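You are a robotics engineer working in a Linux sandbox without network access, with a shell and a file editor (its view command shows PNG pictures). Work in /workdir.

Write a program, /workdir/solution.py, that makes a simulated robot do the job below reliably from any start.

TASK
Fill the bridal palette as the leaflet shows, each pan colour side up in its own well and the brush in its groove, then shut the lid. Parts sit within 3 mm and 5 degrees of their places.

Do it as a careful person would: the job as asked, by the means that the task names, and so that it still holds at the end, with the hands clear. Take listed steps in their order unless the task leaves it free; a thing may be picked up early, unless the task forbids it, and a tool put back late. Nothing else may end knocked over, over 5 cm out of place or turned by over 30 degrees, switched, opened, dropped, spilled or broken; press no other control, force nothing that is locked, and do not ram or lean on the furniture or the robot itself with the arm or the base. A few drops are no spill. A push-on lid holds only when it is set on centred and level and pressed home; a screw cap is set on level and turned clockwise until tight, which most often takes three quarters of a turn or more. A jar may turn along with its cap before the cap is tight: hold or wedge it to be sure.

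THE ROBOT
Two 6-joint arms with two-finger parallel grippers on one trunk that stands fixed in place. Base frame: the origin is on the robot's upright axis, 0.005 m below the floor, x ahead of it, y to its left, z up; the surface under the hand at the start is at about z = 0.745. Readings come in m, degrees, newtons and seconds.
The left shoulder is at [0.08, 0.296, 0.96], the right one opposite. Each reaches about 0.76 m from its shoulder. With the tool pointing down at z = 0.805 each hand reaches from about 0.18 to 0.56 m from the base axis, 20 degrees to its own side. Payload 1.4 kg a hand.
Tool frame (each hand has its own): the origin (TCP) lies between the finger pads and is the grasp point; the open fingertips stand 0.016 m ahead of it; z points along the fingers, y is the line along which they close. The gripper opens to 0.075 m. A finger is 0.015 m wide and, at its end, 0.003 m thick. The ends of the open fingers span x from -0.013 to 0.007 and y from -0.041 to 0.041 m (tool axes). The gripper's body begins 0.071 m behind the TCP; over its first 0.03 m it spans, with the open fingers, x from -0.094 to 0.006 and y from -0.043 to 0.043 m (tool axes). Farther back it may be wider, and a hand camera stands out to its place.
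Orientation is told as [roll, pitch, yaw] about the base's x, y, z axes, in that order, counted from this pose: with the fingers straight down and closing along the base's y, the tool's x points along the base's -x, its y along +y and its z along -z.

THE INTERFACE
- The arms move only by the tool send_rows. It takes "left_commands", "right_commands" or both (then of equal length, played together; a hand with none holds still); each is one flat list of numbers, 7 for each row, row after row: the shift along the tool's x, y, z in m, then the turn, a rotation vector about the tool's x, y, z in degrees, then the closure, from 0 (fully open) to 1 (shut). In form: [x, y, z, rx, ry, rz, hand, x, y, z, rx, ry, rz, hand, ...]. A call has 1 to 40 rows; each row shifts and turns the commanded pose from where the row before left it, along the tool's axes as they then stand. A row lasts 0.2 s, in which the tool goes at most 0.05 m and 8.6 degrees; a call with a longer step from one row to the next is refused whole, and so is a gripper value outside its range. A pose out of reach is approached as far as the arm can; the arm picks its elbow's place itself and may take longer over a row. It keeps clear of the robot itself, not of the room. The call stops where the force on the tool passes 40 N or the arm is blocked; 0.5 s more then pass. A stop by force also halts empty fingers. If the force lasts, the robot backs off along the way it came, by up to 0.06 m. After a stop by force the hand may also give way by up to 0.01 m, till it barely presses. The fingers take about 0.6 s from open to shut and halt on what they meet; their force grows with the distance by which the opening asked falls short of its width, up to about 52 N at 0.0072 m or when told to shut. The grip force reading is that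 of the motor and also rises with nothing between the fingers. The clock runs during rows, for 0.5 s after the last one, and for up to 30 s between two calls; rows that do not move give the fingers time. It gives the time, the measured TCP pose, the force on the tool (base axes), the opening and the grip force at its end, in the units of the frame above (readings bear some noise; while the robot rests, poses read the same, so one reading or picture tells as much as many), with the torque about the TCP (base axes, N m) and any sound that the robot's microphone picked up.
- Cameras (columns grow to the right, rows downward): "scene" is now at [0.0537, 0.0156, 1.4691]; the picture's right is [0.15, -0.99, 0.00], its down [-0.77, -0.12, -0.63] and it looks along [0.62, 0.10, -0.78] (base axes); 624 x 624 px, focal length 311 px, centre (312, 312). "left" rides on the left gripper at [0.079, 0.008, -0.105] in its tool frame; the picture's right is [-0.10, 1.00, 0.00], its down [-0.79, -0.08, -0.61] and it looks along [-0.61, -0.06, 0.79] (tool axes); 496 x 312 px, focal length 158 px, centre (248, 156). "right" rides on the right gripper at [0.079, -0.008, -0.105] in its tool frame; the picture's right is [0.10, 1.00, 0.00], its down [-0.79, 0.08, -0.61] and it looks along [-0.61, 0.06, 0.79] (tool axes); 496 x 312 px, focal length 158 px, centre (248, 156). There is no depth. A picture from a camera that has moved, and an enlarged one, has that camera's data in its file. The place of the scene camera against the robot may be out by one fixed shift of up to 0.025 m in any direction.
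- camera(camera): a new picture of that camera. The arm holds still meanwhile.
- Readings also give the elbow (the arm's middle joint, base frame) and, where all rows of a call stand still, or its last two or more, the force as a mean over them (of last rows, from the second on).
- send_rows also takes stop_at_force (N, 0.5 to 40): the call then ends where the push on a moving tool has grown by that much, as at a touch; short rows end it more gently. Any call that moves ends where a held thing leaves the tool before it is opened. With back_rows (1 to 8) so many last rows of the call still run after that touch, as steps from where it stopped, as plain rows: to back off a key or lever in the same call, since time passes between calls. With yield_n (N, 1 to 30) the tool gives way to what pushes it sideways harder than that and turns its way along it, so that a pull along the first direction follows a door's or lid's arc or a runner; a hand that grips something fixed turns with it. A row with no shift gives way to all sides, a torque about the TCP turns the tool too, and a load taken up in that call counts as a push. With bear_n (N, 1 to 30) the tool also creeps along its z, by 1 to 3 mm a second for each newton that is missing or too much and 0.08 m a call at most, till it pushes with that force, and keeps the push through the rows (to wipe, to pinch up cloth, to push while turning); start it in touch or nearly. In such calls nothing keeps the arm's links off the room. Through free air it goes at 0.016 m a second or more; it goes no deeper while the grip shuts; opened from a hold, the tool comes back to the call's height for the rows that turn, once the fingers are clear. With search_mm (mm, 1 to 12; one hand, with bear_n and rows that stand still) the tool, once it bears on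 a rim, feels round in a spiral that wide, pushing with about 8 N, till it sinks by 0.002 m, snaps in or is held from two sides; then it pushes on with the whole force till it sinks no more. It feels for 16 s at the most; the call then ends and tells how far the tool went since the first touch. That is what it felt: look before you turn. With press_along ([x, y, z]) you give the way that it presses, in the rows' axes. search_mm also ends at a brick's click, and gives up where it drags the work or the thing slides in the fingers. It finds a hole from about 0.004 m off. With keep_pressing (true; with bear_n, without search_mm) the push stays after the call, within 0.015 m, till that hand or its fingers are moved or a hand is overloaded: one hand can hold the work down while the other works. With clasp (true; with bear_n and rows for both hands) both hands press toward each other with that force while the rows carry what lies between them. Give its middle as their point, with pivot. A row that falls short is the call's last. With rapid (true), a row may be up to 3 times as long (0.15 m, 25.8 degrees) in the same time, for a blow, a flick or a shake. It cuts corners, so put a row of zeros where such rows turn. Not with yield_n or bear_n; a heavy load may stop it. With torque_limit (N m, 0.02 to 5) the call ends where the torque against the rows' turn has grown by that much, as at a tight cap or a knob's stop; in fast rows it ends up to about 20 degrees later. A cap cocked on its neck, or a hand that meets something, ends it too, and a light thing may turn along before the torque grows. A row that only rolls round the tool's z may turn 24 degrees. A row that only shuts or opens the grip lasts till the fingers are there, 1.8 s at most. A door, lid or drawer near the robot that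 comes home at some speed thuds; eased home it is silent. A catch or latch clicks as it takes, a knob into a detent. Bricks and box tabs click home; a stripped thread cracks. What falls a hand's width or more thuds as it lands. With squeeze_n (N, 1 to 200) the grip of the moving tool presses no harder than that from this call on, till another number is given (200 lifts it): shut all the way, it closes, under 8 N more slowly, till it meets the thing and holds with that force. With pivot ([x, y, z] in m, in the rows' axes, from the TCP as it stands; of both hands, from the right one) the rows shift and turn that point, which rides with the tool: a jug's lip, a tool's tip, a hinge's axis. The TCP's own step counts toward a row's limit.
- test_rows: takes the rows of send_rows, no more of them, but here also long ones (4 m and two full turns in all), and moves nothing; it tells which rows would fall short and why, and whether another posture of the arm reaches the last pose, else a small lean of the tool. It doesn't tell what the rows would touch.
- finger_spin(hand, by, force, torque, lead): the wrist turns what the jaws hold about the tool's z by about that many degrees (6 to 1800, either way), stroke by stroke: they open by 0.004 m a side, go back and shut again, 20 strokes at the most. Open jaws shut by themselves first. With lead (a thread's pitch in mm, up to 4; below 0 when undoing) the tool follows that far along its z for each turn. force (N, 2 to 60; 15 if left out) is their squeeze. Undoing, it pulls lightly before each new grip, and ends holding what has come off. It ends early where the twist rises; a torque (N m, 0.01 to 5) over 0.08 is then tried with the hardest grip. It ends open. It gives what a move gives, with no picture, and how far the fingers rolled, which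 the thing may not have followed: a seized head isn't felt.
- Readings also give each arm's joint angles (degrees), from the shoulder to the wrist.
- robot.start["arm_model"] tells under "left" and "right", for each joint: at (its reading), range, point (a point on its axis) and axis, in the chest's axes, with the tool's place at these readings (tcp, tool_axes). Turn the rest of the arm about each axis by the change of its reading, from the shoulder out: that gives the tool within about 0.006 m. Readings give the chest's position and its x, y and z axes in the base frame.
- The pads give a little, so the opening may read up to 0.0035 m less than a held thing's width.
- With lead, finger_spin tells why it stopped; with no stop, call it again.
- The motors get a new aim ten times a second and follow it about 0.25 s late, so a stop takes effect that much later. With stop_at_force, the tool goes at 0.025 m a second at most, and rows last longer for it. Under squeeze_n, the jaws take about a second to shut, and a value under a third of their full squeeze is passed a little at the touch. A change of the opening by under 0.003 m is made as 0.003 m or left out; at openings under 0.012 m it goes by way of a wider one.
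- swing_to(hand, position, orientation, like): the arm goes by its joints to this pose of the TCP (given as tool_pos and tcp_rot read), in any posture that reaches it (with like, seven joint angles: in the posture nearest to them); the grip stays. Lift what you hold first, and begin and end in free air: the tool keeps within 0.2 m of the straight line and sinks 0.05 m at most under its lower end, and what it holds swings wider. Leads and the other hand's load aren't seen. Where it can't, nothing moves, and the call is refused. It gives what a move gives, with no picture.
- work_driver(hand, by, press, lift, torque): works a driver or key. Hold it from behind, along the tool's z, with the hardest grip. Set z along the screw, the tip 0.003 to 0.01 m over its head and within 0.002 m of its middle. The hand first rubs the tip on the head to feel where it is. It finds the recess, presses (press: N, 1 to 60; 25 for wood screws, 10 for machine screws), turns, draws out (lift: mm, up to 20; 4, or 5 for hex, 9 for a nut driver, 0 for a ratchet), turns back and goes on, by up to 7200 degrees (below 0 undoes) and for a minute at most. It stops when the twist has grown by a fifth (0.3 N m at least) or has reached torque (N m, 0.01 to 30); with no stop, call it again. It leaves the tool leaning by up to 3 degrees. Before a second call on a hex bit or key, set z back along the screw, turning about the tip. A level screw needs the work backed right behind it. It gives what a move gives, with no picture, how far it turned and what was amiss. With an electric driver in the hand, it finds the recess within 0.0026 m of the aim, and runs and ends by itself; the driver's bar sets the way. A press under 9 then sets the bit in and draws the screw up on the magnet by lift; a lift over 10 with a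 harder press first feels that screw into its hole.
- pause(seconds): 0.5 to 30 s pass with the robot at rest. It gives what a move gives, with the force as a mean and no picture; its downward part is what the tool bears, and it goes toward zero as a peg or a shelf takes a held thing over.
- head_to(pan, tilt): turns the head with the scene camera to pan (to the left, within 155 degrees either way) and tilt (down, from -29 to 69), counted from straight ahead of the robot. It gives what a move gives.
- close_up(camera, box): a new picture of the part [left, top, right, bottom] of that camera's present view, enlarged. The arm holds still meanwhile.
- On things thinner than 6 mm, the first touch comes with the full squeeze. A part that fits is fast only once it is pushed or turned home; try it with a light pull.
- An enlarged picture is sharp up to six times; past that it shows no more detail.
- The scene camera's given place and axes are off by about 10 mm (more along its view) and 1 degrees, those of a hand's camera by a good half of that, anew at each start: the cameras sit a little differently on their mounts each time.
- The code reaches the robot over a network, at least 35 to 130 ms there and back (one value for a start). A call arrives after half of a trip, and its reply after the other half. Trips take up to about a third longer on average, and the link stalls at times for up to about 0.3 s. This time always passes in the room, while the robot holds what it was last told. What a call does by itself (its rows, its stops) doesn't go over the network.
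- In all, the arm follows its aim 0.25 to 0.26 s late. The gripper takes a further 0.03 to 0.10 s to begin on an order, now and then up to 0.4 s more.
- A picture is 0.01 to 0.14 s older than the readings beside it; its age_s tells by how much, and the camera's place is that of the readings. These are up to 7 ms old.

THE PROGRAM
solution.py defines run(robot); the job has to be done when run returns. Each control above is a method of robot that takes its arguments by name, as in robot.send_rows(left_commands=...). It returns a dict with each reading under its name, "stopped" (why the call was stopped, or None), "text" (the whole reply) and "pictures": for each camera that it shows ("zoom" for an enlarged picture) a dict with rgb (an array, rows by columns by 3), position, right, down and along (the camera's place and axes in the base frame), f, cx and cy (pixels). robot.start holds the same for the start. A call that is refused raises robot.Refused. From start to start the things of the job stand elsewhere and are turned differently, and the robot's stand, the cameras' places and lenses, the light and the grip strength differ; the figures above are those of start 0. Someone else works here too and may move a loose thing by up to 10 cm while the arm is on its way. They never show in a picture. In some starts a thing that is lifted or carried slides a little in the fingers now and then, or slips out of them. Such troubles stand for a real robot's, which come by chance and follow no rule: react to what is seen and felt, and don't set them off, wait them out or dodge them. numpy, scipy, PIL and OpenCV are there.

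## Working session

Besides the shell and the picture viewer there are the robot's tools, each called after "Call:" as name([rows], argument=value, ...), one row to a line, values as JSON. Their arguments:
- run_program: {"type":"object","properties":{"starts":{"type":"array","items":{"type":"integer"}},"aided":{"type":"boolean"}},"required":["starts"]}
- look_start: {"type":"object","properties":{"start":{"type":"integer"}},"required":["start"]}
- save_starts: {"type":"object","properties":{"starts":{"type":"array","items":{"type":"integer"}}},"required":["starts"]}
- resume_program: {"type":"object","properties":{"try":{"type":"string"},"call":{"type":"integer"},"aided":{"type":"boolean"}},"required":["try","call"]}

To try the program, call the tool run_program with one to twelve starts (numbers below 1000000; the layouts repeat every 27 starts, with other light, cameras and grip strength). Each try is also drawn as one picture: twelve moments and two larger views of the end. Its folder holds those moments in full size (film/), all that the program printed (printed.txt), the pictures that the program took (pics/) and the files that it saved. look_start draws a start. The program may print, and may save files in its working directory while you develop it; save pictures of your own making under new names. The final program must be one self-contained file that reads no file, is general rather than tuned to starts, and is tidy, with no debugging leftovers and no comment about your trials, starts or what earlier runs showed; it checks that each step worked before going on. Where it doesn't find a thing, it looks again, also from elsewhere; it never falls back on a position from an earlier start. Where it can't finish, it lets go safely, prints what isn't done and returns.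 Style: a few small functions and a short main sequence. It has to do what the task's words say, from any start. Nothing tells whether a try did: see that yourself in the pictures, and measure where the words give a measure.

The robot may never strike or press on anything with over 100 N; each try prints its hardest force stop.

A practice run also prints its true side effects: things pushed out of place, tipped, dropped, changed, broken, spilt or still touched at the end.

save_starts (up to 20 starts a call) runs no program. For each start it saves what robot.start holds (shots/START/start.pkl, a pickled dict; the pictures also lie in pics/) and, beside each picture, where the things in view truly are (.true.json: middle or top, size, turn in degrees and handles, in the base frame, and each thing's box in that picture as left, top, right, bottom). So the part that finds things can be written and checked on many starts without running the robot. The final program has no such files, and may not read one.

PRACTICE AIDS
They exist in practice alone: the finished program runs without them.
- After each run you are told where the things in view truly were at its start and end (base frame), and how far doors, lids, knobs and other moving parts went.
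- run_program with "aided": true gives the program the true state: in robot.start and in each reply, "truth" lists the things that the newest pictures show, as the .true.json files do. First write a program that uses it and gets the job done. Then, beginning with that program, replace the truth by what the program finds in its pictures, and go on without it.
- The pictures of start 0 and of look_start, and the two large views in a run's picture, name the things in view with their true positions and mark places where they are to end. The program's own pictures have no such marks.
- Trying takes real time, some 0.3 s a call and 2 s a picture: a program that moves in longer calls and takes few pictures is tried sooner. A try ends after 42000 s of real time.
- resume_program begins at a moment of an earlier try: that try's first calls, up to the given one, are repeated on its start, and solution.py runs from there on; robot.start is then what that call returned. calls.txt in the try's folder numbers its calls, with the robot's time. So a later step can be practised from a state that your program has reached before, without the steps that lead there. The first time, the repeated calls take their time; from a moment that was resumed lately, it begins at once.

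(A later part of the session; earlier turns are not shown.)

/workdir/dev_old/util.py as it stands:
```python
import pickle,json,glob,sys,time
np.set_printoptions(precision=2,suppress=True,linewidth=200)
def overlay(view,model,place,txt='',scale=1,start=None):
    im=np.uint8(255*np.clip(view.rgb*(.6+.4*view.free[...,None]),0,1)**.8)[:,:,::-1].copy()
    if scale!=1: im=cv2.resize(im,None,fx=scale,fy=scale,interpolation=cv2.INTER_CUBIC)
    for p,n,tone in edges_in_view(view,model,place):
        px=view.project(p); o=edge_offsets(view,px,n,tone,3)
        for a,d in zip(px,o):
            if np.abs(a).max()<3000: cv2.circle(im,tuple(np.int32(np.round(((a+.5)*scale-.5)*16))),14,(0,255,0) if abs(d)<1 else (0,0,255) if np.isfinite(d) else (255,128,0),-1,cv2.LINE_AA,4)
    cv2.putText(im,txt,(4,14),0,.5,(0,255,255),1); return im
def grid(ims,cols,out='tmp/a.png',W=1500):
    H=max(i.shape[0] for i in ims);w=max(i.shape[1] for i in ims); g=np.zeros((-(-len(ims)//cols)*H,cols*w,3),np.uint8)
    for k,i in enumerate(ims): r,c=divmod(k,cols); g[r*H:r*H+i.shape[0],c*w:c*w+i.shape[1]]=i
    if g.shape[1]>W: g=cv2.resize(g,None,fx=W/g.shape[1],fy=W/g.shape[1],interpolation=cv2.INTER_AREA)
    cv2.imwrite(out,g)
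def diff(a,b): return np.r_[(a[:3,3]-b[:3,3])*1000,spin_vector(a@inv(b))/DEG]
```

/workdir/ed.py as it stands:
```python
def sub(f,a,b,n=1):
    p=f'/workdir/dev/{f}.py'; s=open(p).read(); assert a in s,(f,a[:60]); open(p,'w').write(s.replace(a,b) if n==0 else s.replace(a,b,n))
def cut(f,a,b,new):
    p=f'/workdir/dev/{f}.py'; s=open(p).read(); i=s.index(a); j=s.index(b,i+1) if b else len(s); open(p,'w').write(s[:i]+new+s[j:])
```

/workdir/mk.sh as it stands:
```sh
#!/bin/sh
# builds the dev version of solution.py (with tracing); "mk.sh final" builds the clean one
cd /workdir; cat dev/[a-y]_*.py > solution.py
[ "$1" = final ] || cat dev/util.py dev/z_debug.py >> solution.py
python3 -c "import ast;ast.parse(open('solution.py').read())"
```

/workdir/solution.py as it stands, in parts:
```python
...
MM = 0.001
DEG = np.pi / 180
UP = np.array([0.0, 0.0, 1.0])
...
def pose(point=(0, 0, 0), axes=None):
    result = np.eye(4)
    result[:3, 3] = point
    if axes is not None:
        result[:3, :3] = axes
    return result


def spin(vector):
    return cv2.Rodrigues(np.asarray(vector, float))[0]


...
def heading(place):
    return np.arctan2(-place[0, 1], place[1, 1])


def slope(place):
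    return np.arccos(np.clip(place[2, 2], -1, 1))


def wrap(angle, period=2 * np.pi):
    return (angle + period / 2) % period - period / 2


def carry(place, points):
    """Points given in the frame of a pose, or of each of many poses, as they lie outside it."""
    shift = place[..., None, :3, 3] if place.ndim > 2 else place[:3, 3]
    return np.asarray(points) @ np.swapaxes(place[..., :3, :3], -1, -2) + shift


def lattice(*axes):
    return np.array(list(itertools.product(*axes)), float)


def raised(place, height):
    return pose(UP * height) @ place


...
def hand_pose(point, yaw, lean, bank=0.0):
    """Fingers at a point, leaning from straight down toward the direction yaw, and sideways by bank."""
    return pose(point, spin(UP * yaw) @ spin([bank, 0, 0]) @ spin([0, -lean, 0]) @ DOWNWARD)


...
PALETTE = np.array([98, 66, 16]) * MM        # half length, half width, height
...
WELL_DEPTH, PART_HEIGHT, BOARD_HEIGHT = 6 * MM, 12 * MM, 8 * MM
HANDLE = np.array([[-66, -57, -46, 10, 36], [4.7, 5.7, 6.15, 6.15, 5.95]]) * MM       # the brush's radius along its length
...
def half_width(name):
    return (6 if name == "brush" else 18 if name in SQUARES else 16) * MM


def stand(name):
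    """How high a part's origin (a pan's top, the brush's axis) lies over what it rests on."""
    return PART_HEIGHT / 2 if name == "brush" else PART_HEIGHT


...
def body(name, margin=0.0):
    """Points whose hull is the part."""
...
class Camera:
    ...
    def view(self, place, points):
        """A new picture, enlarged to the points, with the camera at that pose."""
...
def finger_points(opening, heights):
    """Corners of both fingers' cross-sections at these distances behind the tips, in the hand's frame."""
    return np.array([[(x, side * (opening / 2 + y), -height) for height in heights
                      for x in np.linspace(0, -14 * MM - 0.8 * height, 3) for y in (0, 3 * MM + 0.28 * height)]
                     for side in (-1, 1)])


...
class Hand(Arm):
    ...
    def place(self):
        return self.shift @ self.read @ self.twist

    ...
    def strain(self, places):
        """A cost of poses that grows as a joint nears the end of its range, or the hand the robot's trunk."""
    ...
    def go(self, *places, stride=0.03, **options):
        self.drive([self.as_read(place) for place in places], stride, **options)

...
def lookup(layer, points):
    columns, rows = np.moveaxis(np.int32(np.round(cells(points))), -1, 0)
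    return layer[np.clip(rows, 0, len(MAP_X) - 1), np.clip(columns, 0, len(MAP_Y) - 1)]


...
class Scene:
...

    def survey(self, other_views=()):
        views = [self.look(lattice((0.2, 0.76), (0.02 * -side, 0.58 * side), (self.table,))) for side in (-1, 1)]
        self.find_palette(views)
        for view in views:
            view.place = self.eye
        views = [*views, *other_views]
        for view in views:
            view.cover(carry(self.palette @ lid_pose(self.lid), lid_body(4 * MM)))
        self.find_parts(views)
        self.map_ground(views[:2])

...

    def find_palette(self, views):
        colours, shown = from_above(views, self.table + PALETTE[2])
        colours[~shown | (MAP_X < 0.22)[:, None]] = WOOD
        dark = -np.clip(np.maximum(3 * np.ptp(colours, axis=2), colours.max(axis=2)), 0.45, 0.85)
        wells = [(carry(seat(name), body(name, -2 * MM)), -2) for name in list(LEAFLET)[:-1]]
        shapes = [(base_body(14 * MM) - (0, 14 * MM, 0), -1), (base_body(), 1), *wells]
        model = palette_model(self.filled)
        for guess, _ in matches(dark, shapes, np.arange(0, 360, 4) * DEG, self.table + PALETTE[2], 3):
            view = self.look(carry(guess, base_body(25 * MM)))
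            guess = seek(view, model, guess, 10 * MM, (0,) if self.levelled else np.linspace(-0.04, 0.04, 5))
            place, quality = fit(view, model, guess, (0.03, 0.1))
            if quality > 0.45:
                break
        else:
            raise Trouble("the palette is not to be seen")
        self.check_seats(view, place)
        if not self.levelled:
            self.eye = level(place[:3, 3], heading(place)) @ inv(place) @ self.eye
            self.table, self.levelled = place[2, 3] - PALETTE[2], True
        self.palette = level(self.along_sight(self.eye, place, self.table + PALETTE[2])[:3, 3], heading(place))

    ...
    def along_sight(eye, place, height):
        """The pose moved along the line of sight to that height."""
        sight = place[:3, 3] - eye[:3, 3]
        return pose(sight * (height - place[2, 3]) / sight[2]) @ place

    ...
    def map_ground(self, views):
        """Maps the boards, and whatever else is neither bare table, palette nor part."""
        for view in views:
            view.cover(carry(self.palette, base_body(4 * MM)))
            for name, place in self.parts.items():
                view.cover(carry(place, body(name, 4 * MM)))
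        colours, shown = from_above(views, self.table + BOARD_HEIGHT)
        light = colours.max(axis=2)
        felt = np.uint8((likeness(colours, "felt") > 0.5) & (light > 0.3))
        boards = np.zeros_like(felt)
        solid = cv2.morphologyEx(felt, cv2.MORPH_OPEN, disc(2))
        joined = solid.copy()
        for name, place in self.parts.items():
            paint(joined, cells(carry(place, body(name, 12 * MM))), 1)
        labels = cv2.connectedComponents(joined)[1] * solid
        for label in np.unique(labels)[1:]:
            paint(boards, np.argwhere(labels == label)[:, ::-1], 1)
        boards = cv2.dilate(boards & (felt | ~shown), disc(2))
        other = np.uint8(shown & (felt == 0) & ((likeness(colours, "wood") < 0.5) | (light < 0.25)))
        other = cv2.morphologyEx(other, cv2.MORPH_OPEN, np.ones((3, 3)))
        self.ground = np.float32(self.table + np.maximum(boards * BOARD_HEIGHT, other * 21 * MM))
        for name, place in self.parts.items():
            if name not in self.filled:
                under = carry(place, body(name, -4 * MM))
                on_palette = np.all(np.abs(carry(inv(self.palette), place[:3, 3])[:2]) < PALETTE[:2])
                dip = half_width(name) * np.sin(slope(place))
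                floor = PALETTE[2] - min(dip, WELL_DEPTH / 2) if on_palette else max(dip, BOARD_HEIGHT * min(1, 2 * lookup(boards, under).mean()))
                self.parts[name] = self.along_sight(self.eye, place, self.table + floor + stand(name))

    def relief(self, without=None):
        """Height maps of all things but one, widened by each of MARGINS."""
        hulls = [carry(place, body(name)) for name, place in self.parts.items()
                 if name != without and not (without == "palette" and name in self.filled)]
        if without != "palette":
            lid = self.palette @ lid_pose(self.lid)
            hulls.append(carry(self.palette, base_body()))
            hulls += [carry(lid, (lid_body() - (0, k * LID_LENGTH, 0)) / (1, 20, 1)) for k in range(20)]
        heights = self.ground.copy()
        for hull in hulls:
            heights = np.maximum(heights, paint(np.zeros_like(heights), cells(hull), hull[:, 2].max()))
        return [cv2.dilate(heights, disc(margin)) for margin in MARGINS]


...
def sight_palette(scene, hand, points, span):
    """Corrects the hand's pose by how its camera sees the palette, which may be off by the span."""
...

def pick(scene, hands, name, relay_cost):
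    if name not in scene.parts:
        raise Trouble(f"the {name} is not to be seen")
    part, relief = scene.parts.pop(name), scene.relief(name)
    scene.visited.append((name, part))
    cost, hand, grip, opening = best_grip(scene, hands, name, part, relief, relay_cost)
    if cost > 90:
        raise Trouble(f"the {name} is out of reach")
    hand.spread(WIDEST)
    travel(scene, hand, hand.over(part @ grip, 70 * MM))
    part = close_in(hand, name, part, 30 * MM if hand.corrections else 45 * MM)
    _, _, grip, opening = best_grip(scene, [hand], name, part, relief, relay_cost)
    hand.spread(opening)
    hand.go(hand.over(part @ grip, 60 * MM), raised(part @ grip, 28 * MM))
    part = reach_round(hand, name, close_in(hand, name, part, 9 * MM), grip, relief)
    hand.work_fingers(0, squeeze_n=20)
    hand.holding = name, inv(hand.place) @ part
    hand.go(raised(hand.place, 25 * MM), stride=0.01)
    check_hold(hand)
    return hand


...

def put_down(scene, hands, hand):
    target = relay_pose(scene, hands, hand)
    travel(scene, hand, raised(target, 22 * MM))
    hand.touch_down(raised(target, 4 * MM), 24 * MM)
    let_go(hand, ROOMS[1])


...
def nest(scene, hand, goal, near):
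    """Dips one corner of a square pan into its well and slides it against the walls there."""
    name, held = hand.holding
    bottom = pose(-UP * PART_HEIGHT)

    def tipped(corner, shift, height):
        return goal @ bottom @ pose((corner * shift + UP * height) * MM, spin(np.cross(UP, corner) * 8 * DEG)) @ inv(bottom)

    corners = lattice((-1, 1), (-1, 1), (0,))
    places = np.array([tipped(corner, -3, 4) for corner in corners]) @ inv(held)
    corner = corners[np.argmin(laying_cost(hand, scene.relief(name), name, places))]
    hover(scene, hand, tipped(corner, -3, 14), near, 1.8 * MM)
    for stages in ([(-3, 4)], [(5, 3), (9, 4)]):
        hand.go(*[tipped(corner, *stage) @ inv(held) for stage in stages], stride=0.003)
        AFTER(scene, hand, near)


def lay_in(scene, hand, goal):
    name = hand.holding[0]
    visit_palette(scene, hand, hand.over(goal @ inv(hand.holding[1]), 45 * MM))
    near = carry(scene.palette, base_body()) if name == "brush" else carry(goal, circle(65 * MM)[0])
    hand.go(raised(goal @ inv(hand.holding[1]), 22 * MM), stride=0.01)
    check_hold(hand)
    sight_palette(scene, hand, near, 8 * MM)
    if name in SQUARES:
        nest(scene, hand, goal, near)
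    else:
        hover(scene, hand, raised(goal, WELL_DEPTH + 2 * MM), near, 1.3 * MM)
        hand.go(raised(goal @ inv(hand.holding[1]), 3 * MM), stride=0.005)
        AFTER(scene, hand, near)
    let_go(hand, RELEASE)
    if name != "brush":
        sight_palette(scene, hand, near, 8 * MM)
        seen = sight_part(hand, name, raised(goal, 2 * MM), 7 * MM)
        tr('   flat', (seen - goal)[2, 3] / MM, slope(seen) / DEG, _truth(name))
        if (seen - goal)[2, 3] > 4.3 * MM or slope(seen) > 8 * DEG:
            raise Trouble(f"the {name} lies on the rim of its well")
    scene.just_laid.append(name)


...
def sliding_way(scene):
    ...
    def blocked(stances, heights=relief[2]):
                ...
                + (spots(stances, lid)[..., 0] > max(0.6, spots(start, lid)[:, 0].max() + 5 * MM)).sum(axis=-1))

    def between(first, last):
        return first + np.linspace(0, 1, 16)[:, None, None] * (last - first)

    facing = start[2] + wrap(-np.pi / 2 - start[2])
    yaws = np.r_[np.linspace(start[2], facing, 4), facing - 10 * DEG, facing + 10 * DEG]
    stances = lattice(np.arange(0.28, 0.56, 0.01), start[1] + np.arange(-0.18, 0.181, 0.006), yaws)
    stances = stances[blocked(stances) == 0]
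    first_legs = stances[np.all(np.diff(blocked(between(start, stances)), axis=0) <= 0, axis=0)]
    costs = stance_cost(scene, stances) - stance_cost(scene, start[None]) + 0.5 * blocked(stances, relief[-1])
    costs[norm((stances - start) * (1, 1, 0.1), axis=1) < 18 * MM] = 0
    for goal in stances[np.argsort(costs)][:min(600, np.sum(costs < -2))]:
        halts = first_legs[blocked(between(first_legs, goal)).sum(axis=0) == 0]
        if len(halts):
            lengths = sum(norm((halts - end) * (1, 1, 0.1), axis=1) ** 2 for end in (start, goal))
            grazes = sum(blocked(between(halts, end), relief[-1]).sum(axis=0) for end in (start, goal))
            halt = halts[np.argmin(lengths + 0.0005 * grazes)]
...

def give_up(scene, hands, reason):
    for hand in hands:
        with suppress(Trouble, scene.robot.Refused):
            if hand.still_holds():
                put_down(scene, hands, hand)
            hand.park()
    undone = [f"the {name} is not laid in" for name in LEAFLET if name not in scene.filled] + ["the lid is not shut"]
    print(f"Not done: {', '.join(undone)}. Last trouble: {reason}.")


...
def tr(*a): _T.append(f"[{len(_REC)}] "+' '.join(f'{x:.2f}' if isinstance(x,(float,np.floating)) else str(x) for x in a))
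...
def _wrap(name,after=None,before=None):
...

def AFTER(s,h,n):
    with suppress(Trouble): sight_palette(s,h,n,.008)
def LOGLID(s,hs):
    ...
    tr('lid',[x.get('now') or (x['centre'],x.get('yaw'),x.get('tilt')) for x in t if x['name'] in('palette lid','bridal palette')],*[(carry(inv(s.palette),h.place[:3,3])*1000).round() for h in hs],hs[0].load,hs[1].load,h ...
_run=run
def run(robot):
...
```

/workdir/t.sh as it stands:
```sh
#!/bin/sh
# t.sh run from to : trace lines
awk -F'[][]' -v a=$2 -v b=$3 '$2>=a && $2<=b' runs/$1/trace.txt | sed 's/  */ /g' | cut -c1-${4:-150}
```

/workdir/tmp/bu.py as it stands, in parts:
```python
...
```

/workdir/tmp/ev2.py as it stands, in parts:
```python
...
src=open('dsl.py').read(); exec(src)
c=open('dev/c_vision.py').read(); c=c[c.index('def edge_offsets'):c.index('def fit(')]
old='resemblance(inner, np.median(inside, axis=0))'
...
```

Call:
run_program(starts=[28,149,154,126,100,168], aided=true)

```text
start 28: the program ran to its end; ended at 596 s after 429 calls; force stops 0; side effects: none; picture: runs/029_start28/film.png
truly, at the start (base frame, m): bridal palette middle [0.464, 0.073, 0.739], turned -90.0 degrees; eyeshadow pan middle [0.422, -0.1, 0.745], turned 166.0 degrees; eyeshadow pan middle [0.455, 0.299, 0.745], turned -177.0 degrees; eyeshadow pan middle [0.49, -0.154, 0.745], turned -165.0 degrees; eyeshadow pan middle [0.396, 0.267, 0.745], turned -49.0 degrees; eyeshadow pan middle [0.565, 0.248, 0.745], turned 45.0 degrees; eyeshadow pan middle [0.402, 0.215, 0.745], turned -84.0 degrees; blusher pan middle [0.46, 0.354, 0.745], turned -18.0 degrees; highlighter pan middle [0.624, -0.071, 0.745], turned -121.0 degrees; eyeshadow brush middle [0.514, -0.274, 0.737], turned 171.0 degrees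; pan board middle [0.48, 0.296, 0.735], turned -84.0 degrees; palette lid middle [0.588, 0.073, 0.79], turned to 135.0 degrees (shut 0.0, open 135.0); brush board middle [0.531, -0.151, 0.742], turned -84.0 degrees
truly, at the end (base frame, m): bridal palette middle [0.38, 0.076, 0.739], turned -90.0 degrees; eyeshadow pan middle [0.418, 0.149, 0.747], turned -123.0 degrees; eyeshadow pan middle [0.418, 0.107, 0.747], turned 114.0 degrees; eyeshadow pan middle [0.417, 0.064, 0.747], turned -144.0 degrees; eyeshadow pan middle [0.375, 0.148, 0.747], turned -70.0 degrees; eyeshadow pan middle [0.376, 0.107, 0.747], turned 3.0 degrees; eyeshadow pan middle [0.376, 0.064, 0.747], turned -76.0 degrees; blusher pan middle [0.418, 0.011, 0.747], turned 1.0 degrees; eyeshadow brush middle [0.332, 0.076, 0.747], turned -90.0 degrees; pan board middle [0.48, 0.296, 0.735], turned -84.0 degrees
truly, parts that move: palette lid turns from 0 (shut) to 135 (open) degrees: 135 at the start, -0 to 135 on the way, -0 at the end
The palette is filled and its lid is shut.

start 149: the program ran to its end; ended at 626 s after 437 calls; force stops 0; side effects: none; picture: runs/029_start149/film.png
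truly, at the start (base frame, m): bridal palette middle [0.474, -0.1, 0.758], turned -78.0 degrees; eyeshadow pan middle [0.632, -0.386, 0.764], turned 97.0 degrees; eyeshadow pan middle [0.403, 0.183, 0.764], turned 57.0 degrees; eyeshadow pan middle [0.567, -0.267, 0.764], turned 74.0 degrees; eyeshadow pan middle [0.471, 0.19, 0.764], turned 74.0 degrees; eyeshadow pan middle [0.568, 0.104, 0.764], turned -67.0 degrees; eyeshadow pan middle [0.394, 0.111, 0.764], turned -25.0 degrees; blusher pan middle [0.485, 0.105, 0.764], turned 157.0 degrees; highlighter pan middle [0.482, -0.385, 0.764], turned 55.0 degrees; eyeshadow brush middle [0.531, -0.321, 0.764], turned 7.0 degrees; pan board middle [0.485, 0.161, 0.754], turned -87.0 degrees; palette lid middle [0.596, -0.075, 0.808], turned to 135.0 degrees (shut 0.0, open 135.0); brush board middle [0.524, -0.324, 0.76], turned -86.0 degrees
truly, at the end (base frame, m): bridal palette middle [0.376, -0.055, 0.758], turned -89.0 degrees; eyeshadow pan middle [0.413, 0.017, 0.766], turned 146.0 degrees; eyeshadow pan middle [0.413, -0.025, 0.766], turned 42.0 degrees; eyeshadow pan middle [0.414, -0.067, 0.766], turned 103.0 degrees; eyeshadow pan middle [0.371, 0.016, 0.766], turned 54.0 degrees; eyeshadow pan middle [0.371, -0.025, 0.766], turned -96.0 degrees; eyeshadow pan middle [0.373, -0.067, 0.766], turned -33.0 degrees; blusher pan middle [0.414, -0.121, 0.766], turned -179.0 degrees; highlighter pan middle [0.37, -0.12, 0.766], turned 90.0 degrees; eyeshadow brush middle [0.328, -0.057, 0.766], turned -89.0 degrees; brush board middle [0.524, -0.324, 0.76], turned -86.0 degrees; pan board middle [0.485, 0.161, 0.754], turned -87.0 degrees
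truly, parts that move: palette lid turns from 0 (shut) to 135 (open) degrees: 135 at the start, -0 to 135 on the way, -0 at the end
The palette is filled and its lid is shut.

start 154: the program ran to its end; ended at 659 s after 492 calls; force stops 0; side effects: none; picture: runs/029_start154/film.png
truly, at the start (base frame, m): bridal palette middle [0.483, -0.03, 0.755], turned -91.0 degrees; eyeshadow pan middle [0.61, -0.334, 0.758], turned -134.0 degrees; eyeshadow pan middle [0.488, 0.169, 0.761], turned -96.0 degrees; eyeshadow pan middle [0.449, -0.261, 0.761], turned -139.0 degrees; eyeshadow pan middle [0.55, 0.197, 0.761], turned -1.0 degrees; eyeshadow pan middle [0.442, 0.254, 0.761], turned 111.0 degrees; eyeshadow pan middle [0.547, 0.134, 0.761], turned -99.0 degrees; blusher pan middle [0.612, 0.211, 0.761], turned -71.0 degrees; highlighter pan middle [0.507, -0.368, 0.759], turned -170.0 degrees; eyeshadow brush middle [0.442, -0.156, 0.752], turned -3.0 degrees; pan board middle [0.531, 0.189, 0.751], turned -93.0 degrees; brush board middle [0.483, -0.266, 0.757], turned -96.0 degrees; palette lid middle [0.607, -0.032, 0.805], turned to 135.0 degrees (shut 0.0, open 135.0)
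truly, at the end (base frame, m): bridal palette middle [0.385, -0.018, 0.755], turned -91.0 degrees; eyeshadow pan middle [0.425, 0.054, 0.763], turned -65.0 degrees; eyeshadow pan middle [0.423, 0.011, 0.763], turned -125.0 degrees; eyeshadow pan middle [0.423, -0.03, 0.763], turned -110.0 degrees; eyeshadow pan middle [0.382, 0.054, 0.763], turned -23.0 degrees; eyeshadow pan middle [0.381, 0.012, 0.763], turned 71.0 degrees; eyeshadow pan middle [0.38, -0.029, 0.763], turned -79.0 degrees; blusher pan middle [0.421, -0.084, 0.763], turned -92.0 degrees; highlighter pan middle [0.377, -0.082, 0.763], turned 179.0 degrees; eyeshadow brush middle [0.336, -0.017, 0.763], turned -91.0 degrees; brush board middle [0.484, -0.27, 0.757], turned -95.0 degrees; pan board middle [0.531, 0.189, 0.751], turned -93.0 degrees
truly, parts that move: palette lid turns from 0 (shut) to 135 (open) degrees: 135 at the start, -0 to 135 on the way, -0 at the end
The palette is filled and its lid is shut.

start 126: the program ran to its end; ended at 763 s after 539 calls; force stops 0; side effects: none; picture: runs/029_start126/film.png
truly, at the start (base frame, m): bridal palette middle [0.566, -0.016, 0.742], turned -96.0 degrees; eyeshadow pan middle [0.689, -0.332, 0.746], turned -101.0 degrees; eyeshadow pan middle [0.471, 0.263, 0.748], turned -175.0 degrees; eyeshadow pan middle [0.548, -0.331, 0.748], turned 74.0 degrees; eyeshadow pan middle [0.558, 0.211, 0.748], turned 131.0 degrees; eyeshadow pan middle [0.589, 0.272, 0.748], turned 29.0 degrees; eyeshadow pan middle [0.501, 0.198, 0.748], turned 42.0 degrees; blusher pan middle [0.624, 0.169, 0.748], turned 112.0 degrees; highlighter pan middle [0.599, -0.325, 0.748], turned -1.0 degrees; eyeshadow brush middle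 [0.621, -0.233, 0.748], turned 1.0 degrees; pan board middle [0.564, 0.21, 0.738], turned -84.0 degrees; palette lid middle [0.69, -0.029, 0.792], turned to 135.0 degrees (shut 0.0, open 135.0); brush board middle [0.582, -0.238, 0.745], turned -87.0 degrees
truly, at the end (base frame, m): bridal palette middle [0.388, -0.013, 0.742], turned -89.0 degrees; eyeshadow pan middle [0.425, 0.059, 0.75], turned -37.0 degrees; eyeshadow pan middle [0.425, 0.017, 0.75], turned 156.0 degrees; eyeshadow pan middle [0.426, -0.025, 0.75], turned 115.0 degrees; eyeshadow pan middle [0.383, 0.059, 0.75], turned 104.0 degrees; eyeshadow pan middle [0.384, 0.017, 0.75], turned -26.0 degrees; eyeshadow pan middle [0.384, -0.026, 0.75], turned 23.0 degrees; blusher pan middle [0.427, -0.077, 0.75], turned -179.0 degrees; highlighter pan middle [0.383, -0.079, 0.75], turned 1.0 degrees; eyeshadow brush middle [0.341, -0.015, 0.75], turned -89.0 degrees
truly, parts that move: palette lid turns from 0 (shut) to 135 (open) degrees: 135 at the start, -0 to 135 on the way, -0 at the end
The palette is filled and its lid is shut.

start 100: the program ran to its end; ended at 677 s after 458 calls; force stops 0; side effects: none; picture: runs/029_start100/film.png
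truly, at the start (base frame, m): bridal palette middle [0.483, -0.03, 0.751], turned -91.0 degrees; eyeshadow pan middle [0.61, -0.334, 0.755], turned -134.0 degrees; eyeshadow pan middle [0.488, 0.169, 0.757], turned -96.0 degrees; eyeshadow pan middle [0.449, -0.261, 0.757], turned -139.0 degrees; eyeshadow pan middle [0.55, 0.197, 0.757], turned -1.0 degrees; eyeshadow pan middle [0.442, 0.254, 0.757], turned 111.0 degrees; eyeshadow pan middle [0.547, 0.134, 0.757], turned -99.0 degrees; blusher pan middle [0.612, 0.211, 0.757], turned -71.0 degrees; highlighter pan middle [0.507, -0.368, 0.756], turned -170.0 degrees; eyeshadow brush middle [0.442, -0.156, 0.749], turned -3.0 degrees; brush board middle [0.483, -0.266, 0.754], turned -96.0 degrees; palette lid middle [0.607, -0.032, 0.801], turned to 135.0 degrees (shut 0.0, open 135.0); pan board middle [0.531, 0.189, 0.747], turned -93.0 degrees
truly, at the end (base frame, m): bridal palette middle [0.384, -0.017, 0.751], turned -90.0 degrees; eyeshadow pan middle [0.421, 0.055, 0.759], turned -18.0 degrees; eyeshadow pan middle [0.422, 0.013, 0.759], turned -118.0 degrees; eyeshadow pan middle [0.422, -0.029, 0.759], turned -121.0 degrees; eyeshadow pan middle [0.38, 0.056, 0.759], turned -23.0 degrees; eyeshadow pan middle [0.38, 0.013, 0.759], turned 70.0 degrees; eyeshadow pan middle [0.38, -0.028, 0.759], turned -87.0 degrees; blusher pan middle [0.422, -0.082, 0.759], turned -90.0 degrees; highlighter pan middle [0.379, -0.082, 0.759], turned -180.0 degrees; eyeshadow brush middle [0.337, -0.018, 0.759], turned -90.0 degrees; brush board middle [0.483, -0.266, 0.754], turned -95.0 degrees; pan board middle [0.531, 0.189, 0.747], turned -93.0 degrees
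truly, parts that move: palette lid turns from 0 (shut) to 135 (open) degrees: 135 at the start, -0 to 135 on the way, -0 at the end
The palette is filled and its lid is shut.

start 168: the program ran to its end; ended at 615 s after 444 calls; force stops 0; side effects: none; picture: runs/029_start168/film.png
truly, at the start (base frame, m): bridal palette middle [0.547, -0.046, 0.755], turned 3.0 degrees; eyeshadow pan middle [0.651, -0.274, 0.761], turned -143.0 degrees; eyeshadow pan middle [0.528, 0.149, 0.761], turned 14.0 degrees; eyeshadow pan middle [0.558, -0.21, 0.761], turned 5.0 degrees; eyeshadow pan middle [0.483, 0.095, 0.761], turned 176.0 degrees; eyeshadow pan middle [0.563, 0.208, 0.761], turned 104.0 degrees; eyeshadow pan middle [0.459, 0.162, 0.761], turned -77.0 degrees; blusher pan middle [0.606, 0.104, 0.761], turned -91.0 degrees; highlighter pan middle [0.582, -0.292, 0.761], turned 35.0 degrees; eyeshadow brush middle [0.421, -0.202, 0.754], turned 32.0 degrees; brush board middle [0.566, -0.292, 0.758], turned -85.0 degrees
truly, at the end (base frame, m): bridal palette middle [0.352, -0.073, 0.755], turned -76.0 degrees; eyeshadow pan middle [0.372, 0.006, 0.763], turned -100.0 degrees; eyeshadow pan middle [0.382, -0.034, 0.763], turned -22.0 degrees; eyeshadow pan middle [0.393, -0.075, 0.763], turned 15.0 degrees; eyeshadow pan middle [0.331, -0.003, 0.763], turned -140.0 degrees; eyeshadow pan middle [0.352, -0.086, 0.763], turned -92.0 degrees; blusher pan middle [0.405, -0.126, 0.763], turned -165.0 degrees; highlighter pan middle [0.362, -0.137, 0.763], turned 14.0 degrees; eyeshadow brush middle [0.306, -0.084, 0.763], turned -76.0 degrees; brush board middle [0.566, -0.292, 0.758], turned -85.0 degrees; palette lid middle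 [0.351, -0.073, 0.774], turned to -0.0 degrees (shut 0.0, open 135.0)
truly, parts that move: palette lid turns from 0 (shut) to 135 (open) degrees: 135 at the start, -0 to 135 on the way, -0 at the end
The palette is filled and its lid is shut.
```

```bash
cd /workdir && python3 sm.py runs/029_* | cut -c1-150 | grep -v '^ [RL]20.*click' ; python3 tmp/bu.py runs/029_*
```

```text
== runs/029_start100
 lead 3.80 -> 0  
[19] DRAW to [0.39, -0.03] -90.00 R16 -> 0  [0.392, -0.032, 0.774] -90.65 
[112] gold R19 DOWN R38 -> 2  
[348] brush L29 !![380] the brush is not where it was -> 8  TRUE pink [ 0.5 -1.1 0. ] 0
[423] LID -> 9  TRUE brush [ 0.6 -0. 0. ] 14
== runs/029_start126
 lead 3.80 -> 0  
[17] DRAW to [0.37, -0.029] -90.00 L28 -> 0  [0.375, -0.023, 0.763] -88.98 
[105] gold R45 DOWN R38 -> 2  
[374] brush R30 !![378] the brush is not where it was -> 8  TRUE pink [-1.5 0.9 0. ] 0
[383] brush R10 R14 -> 8  TRUE brush [ 2.6 -0.1 2. ] 2
[440] brush L15 L14 -> 9  TRUE brush [ 0.6 -0. 0. ] 15
[505] LID -> 9  TRUE brush [ 0.6 -0. 0. ] 15
== runs/029_start149
 lead 3.80 -> 0  
[17] DRAW to [0.37, -0.052] -90.00 R4 -> 0  [0.376, -0.051, 0.78] -90.00 
[333] brush R15 DOWN R14 -> 8  
[401] LID -> 9  TRUE brush [0.6 1. 0. ] 15
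== runs/029_start154
 lead -1.80 -> 0  
[17] DRAW to [0.39, -0.001] -90.00 L16 -> 0  [0.393, -0.002, 0.778] -89.70 
[37] brown R12 !![41] the brown is not where it was -> 0  
[113] gold R22 DOWN R38 -> 2  
[360] brush L29 L25 -> 8  TRUE brush [-4.8 -0.1 2. ] 15
[456] LID -> 9  TRUE brush [-0.8 1. -1. ] 45
== runs/029_start168
 lead 3.80 -> 0 ['orange', 'green', 'pink'] 
[17] DRAW to [0.34, -0.082] -80.00 R16 -> 0  [0.355, -0.073, 0.773] -76.49 
[320] brush R15 DOWN R11 -> 8  
[396] LID -> 9  TRUE brush [-0.2 0.7 1. ] 175
[409] LID -> 9  TRUE brush [-1.1 0.7 0. ] 165
== runs/029_start28
 lead -1.80 -> 0  
[17] DRAW to [0.37, 0.079] -90.00 L0 -> 0  [0.375, 0.081, 0.757] -89.50 
[255] cream R33 DOWN R38 -> 6  
[394] LID -> 9  TRUE brush [-1.6 -1. 1. ] 169
29_100 l-89 -8.79 3.5,7.1/0.6,8.0 | 4.0,5.3/1.6,6.0 end [ 0.6 -0. 0. ] 14 scene 1.2
29_126 r92 -0.34 4.2,6.7/3.6,6.0 | 4.0,4.3/3.6,4.0 end [ 2.6 -0.1 2. ] 2 scene None
29_126 l-89 -6.72 1.9,6.8/1.6,7.0 | 1.4,3.1/0.6,3.0 end [ 0.6 -0. 0. ] 15 scene 1.2
29_149 l-91 -12.49 4.1,7.6/3.6,8.0 | 1.2,3.5/0.5,4.0 end [0.6 1. 0. ] 15 scene 1.2
29_154 l-91 -6.09 -2.4,7.5/-4.8,8.0 | -2.5,3.6/-4.8,3.0 end [-4.8 -0.1 2. ] 15 scene None
29_154 l-91 -9.65 -0.4,7.4/-1.8,8.0 | 0.8,2.4/-0.7,3.0 end [-0.8 1. -1. ] 45 scene -0.2
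29_168 l-77 -10.56 3.6,7.7/3.7,8.0 | 3.4,5.0/2.7,6.0 end [-0.2 0.7 1. ] 175 scene -0.2
29_28 r90 -0.47 -1.3,8.1/-2.6,8.0 | -1.2,6.9/-2.6,7.0 end [-1.6 -1. 1. ] 169 scene -1.2
```

```bash
cd /workdir && ./t.sh 029_start168 396 444 150 | cut -c1-170; ./t.sh 029_start100 348 392 130; ./t.sh 029_start126 374 386 130;  ./t.sh 029_start154 37 50 130
```

```text
[396] survey pal [0.355, -0.073, 0.773] -76.91 missing [] filled 9 [('brush', [-0.1, -0.0], 0)] TRUE brush [-0.2 0.7 1. ] 175
[396] LID
[399] survey pal [0.355, -0.073, 0.773] -76.91 missing [] filled 9 [('brush', [-0.1, -0.0], 0)] TRUE brush [-0.2 0.7 1. ] 175
[399] travel left [0.315, -0.011, 0.833] yaw -32 lean 20 strain 0.24
[401] pal q 0.67 corr [ 2. 0.5 -1.6 0.7 -0.5 -0.8] 
[403] pal q 0.78 corr [-3.8 -0.5 -5.2 -0. 0.3 0.3] 
[407] NOTE row 3 (row 3: the arm would meet the robot's body; short by 0.003 m and 1.0 degrees)
[407] TROUBLE the left arm was stopped short
[409] LID
[412] survey pal [0.355, -0.074, 0.773] -76.42 missing [] filled 9 [('brush', [-0.4, -0.6], 0)] TRUE brush [-1.1 0.7 0. ] 165
[412] travel right [0.347, -0.148, 0.833] yaw 59 lean 20 strain 0.10
[414] pal q 0.78 corr [ 0.6 1.5 -5.1 2.1 2.4 -0.2] 
[416] pal q 0.74 corr [-2.3 7.2 -1.6 2.2 1.3 -0.9] 
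[420] travel left [0.411, -0.025, 0.927] yaw -43 lean 15 strain 0.27
[422] pal q 0.71 corr [-1.9 -2.8 2.6 0.2 -0.1 0. ] 
[425] lid [([0.352, -0.073, 0.755], -76.0, 0), 54.3] [ 83. -36. -1.] [-32. 12. 103.] 14.90 0.70 
[434] NOTE lid score 0.89 [-1.15 0.44 0. 0. 0. 0. ]
[439] NOTE click
[440] lid [([0.352, -0.073, 0.755], -76.0, 0), ([0.351, -0.073, 0.774], None, None)] [ -2. -53. 15.] [ -2. -53. 15.] 16.20 16.20 click
[444] NOTE lid score 0.80 [0. 0. 0. 0. 0. 0.]
[348] survey pal [0.395, -0.03, 0.774] -91.60 missing [] filled 8 [('pink', [-0.0, -0.2], 0)] TRUE pink [0.5 0.3 0. ] 0
[348] PART brush
[348] travel left [0.432, -0.167, 0.831] yaw -3 lean 29 strain 0.28
[350] part q 0.83 corr [ 6.5 -2.9 -10.7 -0.2 -7.2 2.4] tilt 7.2 tip [-32. 3.14 79.14]
[352] part q 1.00 corr [-7.2 3. 10.9 0.4 6.9 -1.8] tilt 0.4 tip [23.67 -0.63 15.26]
[356] part q 0.94 corr [-2.1 -3.7 2.3 0. 0.3 -0.3] tilt 0.2 tip [13.32 2.1 4.06]
[360] part q 0.99 corr [ 0.2 -0.7 -0.6 0. 0.1 -1.5] tilt 0.2 tip [18.71 -3.67 6.05]
[364] part q 0.98 corr [ 1.7 2.3 0.6 -0. -0.3 0.3] tilt 0.3 tip [18.28 -8.65 11.44]
[368] part q 0.98 corr [-1.2 6.2 -3.6 -0.2 -3.3 0.2] tilt 3.5 tip [ 19.78 -10.62 11.79]
[372] part q 0.97 corr [-0.6 -1.3 -0.1 0.2 3.2 -0.3] tilt 0.4 tip [17.36 -2.91 14. ]
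[376] part q 1.00 corr [ 3. -0.7 -1. 0. 0.1 -0.6] tilt 0.3 tip [ 18.07 -12.26 11.92]
[380] part q 0.00 corr None None
[380] TROUBLE the brush is not where it was
[385] survey pal [0.395, -0.028, 0.774] -89.45 missing [] filled 8 [('pink', [0.0, -0.3], 0)] TRUE pink [ 0.5 -1.1 0. ] 0
[385] PART brush
[385] travel left [0.442, -0.133, 0.831] yaw -6 lean 30 strain 0.59
[387] part q 0.84 corr [ 7.2 -0.6 -3.1 0. 0.4 0.6] tilt 0.4 tip [-26.44 8.15 70.5 ]
[389] part q 0.90 corr [-3.3 1.6 3.9 -0.1 -1.6 0.2] tilt 1.2 tip [-3.99 -1.66 23.75]
[391] part q 0.70 corr [-2.2 -2.2 1.8 0. 0.4 0. ] tilt 0.8 tip [-6.78 3.76 5.65]
[374] survey pal [0.375, -0.023, 0.763] -89.03 missing [] filled 8 [('pink', [-0.4, 0.3], 0)] TRUE pink [-1.5 0.9 0. ] 0
[374] PART brush
[374] travel right [0.602, -0.246, 0.828] yaw 1 lean 30 strain 0.19
[376] part q 0.99 corr [-5.7 5.7 -5.5 0. -0.7 -0.4] tilt 0.7 tip [-4.44 -3.51 74.52]
[378] part q 0.00 corr None None
[378] TROUBLE the brush is not where it was
[383] survey pal [0.375, -0.023, 0.763] -89.03 missing [] filled 8 [('pink', [-0.4, 0.3], 0)] TRUE pink [-1.5 0.9 0. ] 0
[383] PART brush
[383] travel right [0.596, -0.331, 0.828] yaw -100 lean 10 strain 1.51
[385] part q 1.00 corr [-16.9 0.9 -3.2 -4.5 0.8 -0.4] tilt 4.6 tip [ 7.29 4.19 68.94]
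[37] survey pal [0.393, -0.002, 0.778] -89.70 missing [] filled 0 [] None
[37] PART brown
[37] travel right [0.457, -0.245, 0.845] yaw 0 lean 12 strain 0.02
[39] part q 0.92 corr [-1.3 -2. -1.4 -4.7 -6. -0.9] tilt 3.9 tip [-6.02 3.5 63.07]
[41] part q 0.00 corr None None
[41] TROUBLE the brown is not where it was
[46] survey pal [0.393, -0.002, 0.778] -89.70 missing [] filled 0 [] None
[46] PART brown
[46] travel right [0.554, -0.264, 0.845] yaw 0 lean 13 strain 0.07
[48] part q 0.89 corr [-2.2 -3.2 -0.6 -3.9 -4.3 0.1] tilt 3.9 tip [-2.77 4.18 63.45]
[50] part q 1.00 corr [-2.7 2.4 2.4 -0.2 -0.1 -0. ] tilt 4.1 tip [-7.14 -0.75 8.4 ]
```

```bash
cd /workdir && cp -r dev tmp/dev_029 && python3 - <<'E'
from ed import *
import re
for f in 'd_arm e_scene g_parts h_palette i_main'.split():
    p=f'dev/{f}.py'; s=open(p).read()
    s=re.sub(r'(?m)^ +(tr|LOGLID|note_trouble)\(.*\n','',s); open(p,'w').write(s)
cut('g_parts','    for stages in (','def lay_in','''    hand.go(tipped(corner, -3, 4) @ inv(held), stride=0.003)
    with suppress(Trouble):
        sight_palette(scene, hand, near, 8 * MM)
    hand.go(tipped(corner, 5, 3) @ inv(held), tipped(corner, 9, 4) @ inv(held), stride=0.003)


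''')
sub('g_parts','        AFTER(scene, hand, near)\n','')
sub('h_palette','''    stances = stances[blocked(stances) == 0]
''','''    stances = np.vstack([stances[blocked(stances) == 0], start])
''')
cut('z_debug','def AFTER','_run=run','''def _logged(name):
    f=globals()[name]
    def g(*a):
        try: return f(*a)
        except Exception as t: tr('TROUBLE',t if isinstance(t,Trouble) else traceback.format_exc()); raise
    globals()[name]=g
for _n in('fill_palette','shut_lid','stand_back'): _logged(_n)
_wrap('press_lid',lambda r,s,h:tr('NOTE pressed',r))
''')
E
./mk.sh final; python3 -m pyflakes solution.py 2>&1 | head; awk 'length>120{print FILENAME":"FNR": "length}' dev/[a-y]_*.py | wc -l; awk 'length>120{print}' dev/[a-y]_*.py; python3 - <<'E'
import re
s=open('/workdir/solution.py').read()
for n in set(re.findall(r'def (\w+)',s))|set(re.findall(r'\b[A-Z][A-Z_]{2,}\b',s)):
    if len(re.findall(r'\b'+n+r'\b',s))<2: print('unused',n)
E
```

```text
python3.13: No module named pyflakes
14
HANDLE = np.array([[-66, -57, -46, 10, 36], [4.7, 5.7, 6.15, 6.15, 5.95]]) * MM       # the brush's radius along its length
    return lattice((-PALETTE[0] - margin, PALETTE[0] + margin), (0, -LID_LENGTH - 4 * margin), (0, LID_THICKNESS + margin))
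    shown = (fitting[rows, peak] > 0.25) & ((norm(inner - outer, axis=-1) - 0.04 * norm(inner, axis=-1))[rows, peak] > 0.012)
        for finger in finger_points(self.opening + (3 if self.holding and self.opening > 20 * MM else -1) * MM, (-1 * MM, 70 * MM)):
        scores[np.abs(wrap(yaws - yaws[turn])) < np.pi / 2, max(0, row - 12):row + 13, max(0, column - 12):column + 13] = -1
        return np.all(np.abs(error[:2, 3]) < np.array([1.9, 2.5]) * MM * slack) and abs(heading(error)) < 2 * DEG * slack
            butt, neck = (self.along_sight(view.place, place @ pose((x, 0, 0)), guess[2, 3])[:3, 3] for x in HANDLE[0, [0, -1]])
                floor = PALETTE[2] - min(dip, WELL_DEPTH / 2) if on_palette else max(dip, BOARD_HEIGHT * min(1, 2 * lookup(boards, under).mean()))
    shortlist = [index for turn in range(18) for index in turn + 18 * np.argsort(costs[turn::18])[:4] if costs[index] < 50]
        choices.append((500 * lack + 20 * height + 4 * abs(bend) + max(3, hand.strain(way).max()), first, halfway, last))
        return goal @ bottom @ pose((corner * shift + UP * height) * MM, spin(np.cross(UP, corner) * 8 * DEG)) @ inv(bottom)
            strains = np.maximum.accumulate(np.maximum(hand.strain(way @ grip), hand.strain(raised(way @ grip, 25 * MM))))
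    """Presses on the lid's front edge, harder and harder. Tells whether the catch clicked or bore more than it needs."""
            hand.go(hand_pose((0.38 + 0.06 * (attempt % 2), (0.14 + 0.09 * (attempt % 3)) * side, scene.table + 0.17), 0, 0))
unused MORPH_ELLIPSE
unused INTER_LINEAR
unused MORPH_CLOSE
unused BORDER_REPLICATE
unused CC_STAT_AREA
```

```bash
cd /workdir && python3 - <<'E'
from ed import *
sub('c_vision','''HANDLE = np.array([[-66, -57, -46, 10, 36], [4.7, 5.7, 6.15, 6.15, 5.95]]) * MM       # the brush's radius along its length''',
'''HANDLE = np.array([[-66, -57, -46, 10, 36], [4.7, 5.7, 6.15, 6.15, 5.95]]) * MM      # the brush's radius along x''')
sub('c_vision','''    return lattice((-PALETTE[0] - margin, PALETTE[0] + margin), (0, -LID''','''    half = PALETTE[0] + margin
    return lattice((-half, half), (0, -LID''')
sub('c_vision','''    shown = (fitting[rows, peak] > 0.25) & ((norm(inner - outer, axis=-1) - 0.04 * norm(inner, axis=-1))[rows, peak] > 0.012)''',
'''    distinct = norm(inner - outer, axis=-1) > 0.04 * norm(inner, axis=-1) + 0.012
    shown = (fitting[rows, peak] > 0.25) & distinct[rows, peak]''')
sub('d_arm','''        for finger in finger_points(self.opening + (3 if self.holding and self.opening > 20 * MM else -1) * MM, (-1 * MM, 70 * MM)):''',
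'''        give = (3 if self.holding and self.opening > 20 * MM else -1) * MM
        for finger in finger_points(self.opening + give, (-1 * MM, 70 * MM)):''')
sub('e_scene','''        scores[np.abs(wrap(yaws - yaws[turn])) < np.pi / 2, max''','''        alike = np.abs(wrap(yaws - yaws[turn])) < np.pi / 2
        scores[alike, max''')
sub('e_scene','''        return np.all(np.abs(error[:2, 3]) < np.array([1.9, 2.5]) * MM * slack) and abs(heading(error)) < 2 * DEG * slack''',
'''        return np.all(np.abs([*error[:2, 3], heading(error)]) / slack < (1.9 * MM, 2.5 * MM, 2 * DEG))''')
sub('e_scene','''            butt, neck = (self.along_sight(view.place, place @ pose((x, 0, 0)), guess[2, 3])[:3, 3] for x in HANDLE[0, [0, -1]])''',
'''            butt, neck = (self.along_sight(view.place, place @ pose((x, 0, 0)), guess[2, 3])[:3, 3]
                          for x in HANDLE[0, [0, -1]])''')
cut('e_scene','''        for name, place in self.parts.items():
            if name not in self.filled:
                under''','    def relief','''        for name, place in self.parts.items():
            if name not in self.filled:
                height = self.table + self.footing(name, place, boards) + stand(name)
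                self.parts[name] = self.along_sight(self.eye, place, height)

    def footing(self, name, place, boards):
        """How high over the table a loose part rests: on the palette, on a board, or tilted over a board's edge."""
        dip = half_width(name) * np.sin(slope(place))
        if np.all(np.abs(carry(inv(self.palette), place[:3, 3])[:2]) < PALETTE[:2]):
            return PALETTE[2] - min(dip, WELL_DEPTH / 2)
        on_board = lookup(boards, carry(place, body(name, -4 * MM))).mean()
        return max(dip, BOARD_HEIGHT * min(1, 2 * on_board))

''')
sub('f_plan','''    shortlist = [index for turn in range(18) for index in turn + 18 * np.argsort(costs[turn::18])[:4] if costs[index] < 50]''',
'''    shortlist = [index for turn in range(18) for index in turn + 18 * np.argsort(costs[turn::18])[:4]
                 if costs[index] < 50]''')
sub('f_plan','''        choices.append((500 * lack + 20 * height + 4 * abs(bend) + max(3, hand.strain(way).max()), first, halfway, last))''',
'''        cost = 500 * lack + 20 * height + 4 * abs(bend) + max(3, hand.strain(way).max())
        choices.append((cost, first, halfway, last))''')
sub('g_parts','''        return goal @ bottom @ pose((corner * shift + UP * height) * MM, spin(np.cross(UP, corner) * 8 * DEG)) @ inv(bottom)''',
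'''        move = pose((corner * shift + UP * height) * MM, spin(np.cross(UP, corner) * 8 * DEG))
        return goal @ bottom @ move @ inv(bottom)''')
sub('h_palette','''            strains = np.maximum.accumulate(np.maximum(hand.strain(way @ grip), hand.strain(raised(way @ grip, 25 * MM))))''',
'''            strains = np.maximum(hand.strain(way @ grip), hand.strain(raised(way @ grip, 25 * MM)))
            strains = np.maximum.accumulate(strains)''')
sub('h_palette','''Presses on the lid's front edge, harder and harder. Tells whether the catch clicked or bore more than it needs.''',
'''Presses ever harder on the lid's front edge. Tells whether the catch clicked or bore more than it needs.''')
sub('i_main','''            hand.go(hand_pose((0.38 + 0.06 * (attempt % 2), (0.14 + 0.09 * (attempt % 3)) * side, scene.table + 0.17), 0, 0))''',
'''            lookout = 0.38 + 0.06 * (attempt % 2), (0.14 + 0.09 * (attempt % 3)) * side, scene.table + 0.17
            hand.go(hand_pose(lookout, 0, 0))''')
sub('g_parts','''def pick(scene, hands, name, relay_cost):
''','''def pick(scene, hands, name, relay_cost):
    """Takes a part with the hand that suits best, and returns that hand."""
''')
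sub('g_parts','''def lay_in(scene, hand, goal):
''','''def lay_in(scene, hand, goal):
    """Lays the held part in its place and checks that it lies flat; the next survey checks it once more."""
''')
sub('g_parts','''def put_down(scene, hands, hand):
''','''def put_down(scene, hands, hand):
    """Sets the held part down on a free spot of the table."""
''')
sub('i_main','''def give_up(scene, hands, reason):
''','''def give_up(scene, hands, reason):
    """Sets down what is held, takes the hands away and tells what is left undone."""
''')
sub('e_scene','''    def survey(self, other_views=()):
''','''    def survey(self, other_views=()):
        """Finds everything anew, in one picture of each half of the table and in any other views."""
''')
sub('e_scene','''    def find_palette(self, views):
''','''    def find_palette(self, views):
        """Finds the open palette. Its level top also tells the table's height and the camera's true tilt."""
''')
E
./mk.sh final; awk 'length>120' solution.py | wc -l; wc -l solution.py; ./mk.sh
```

```text
0
1497 solution.py
```

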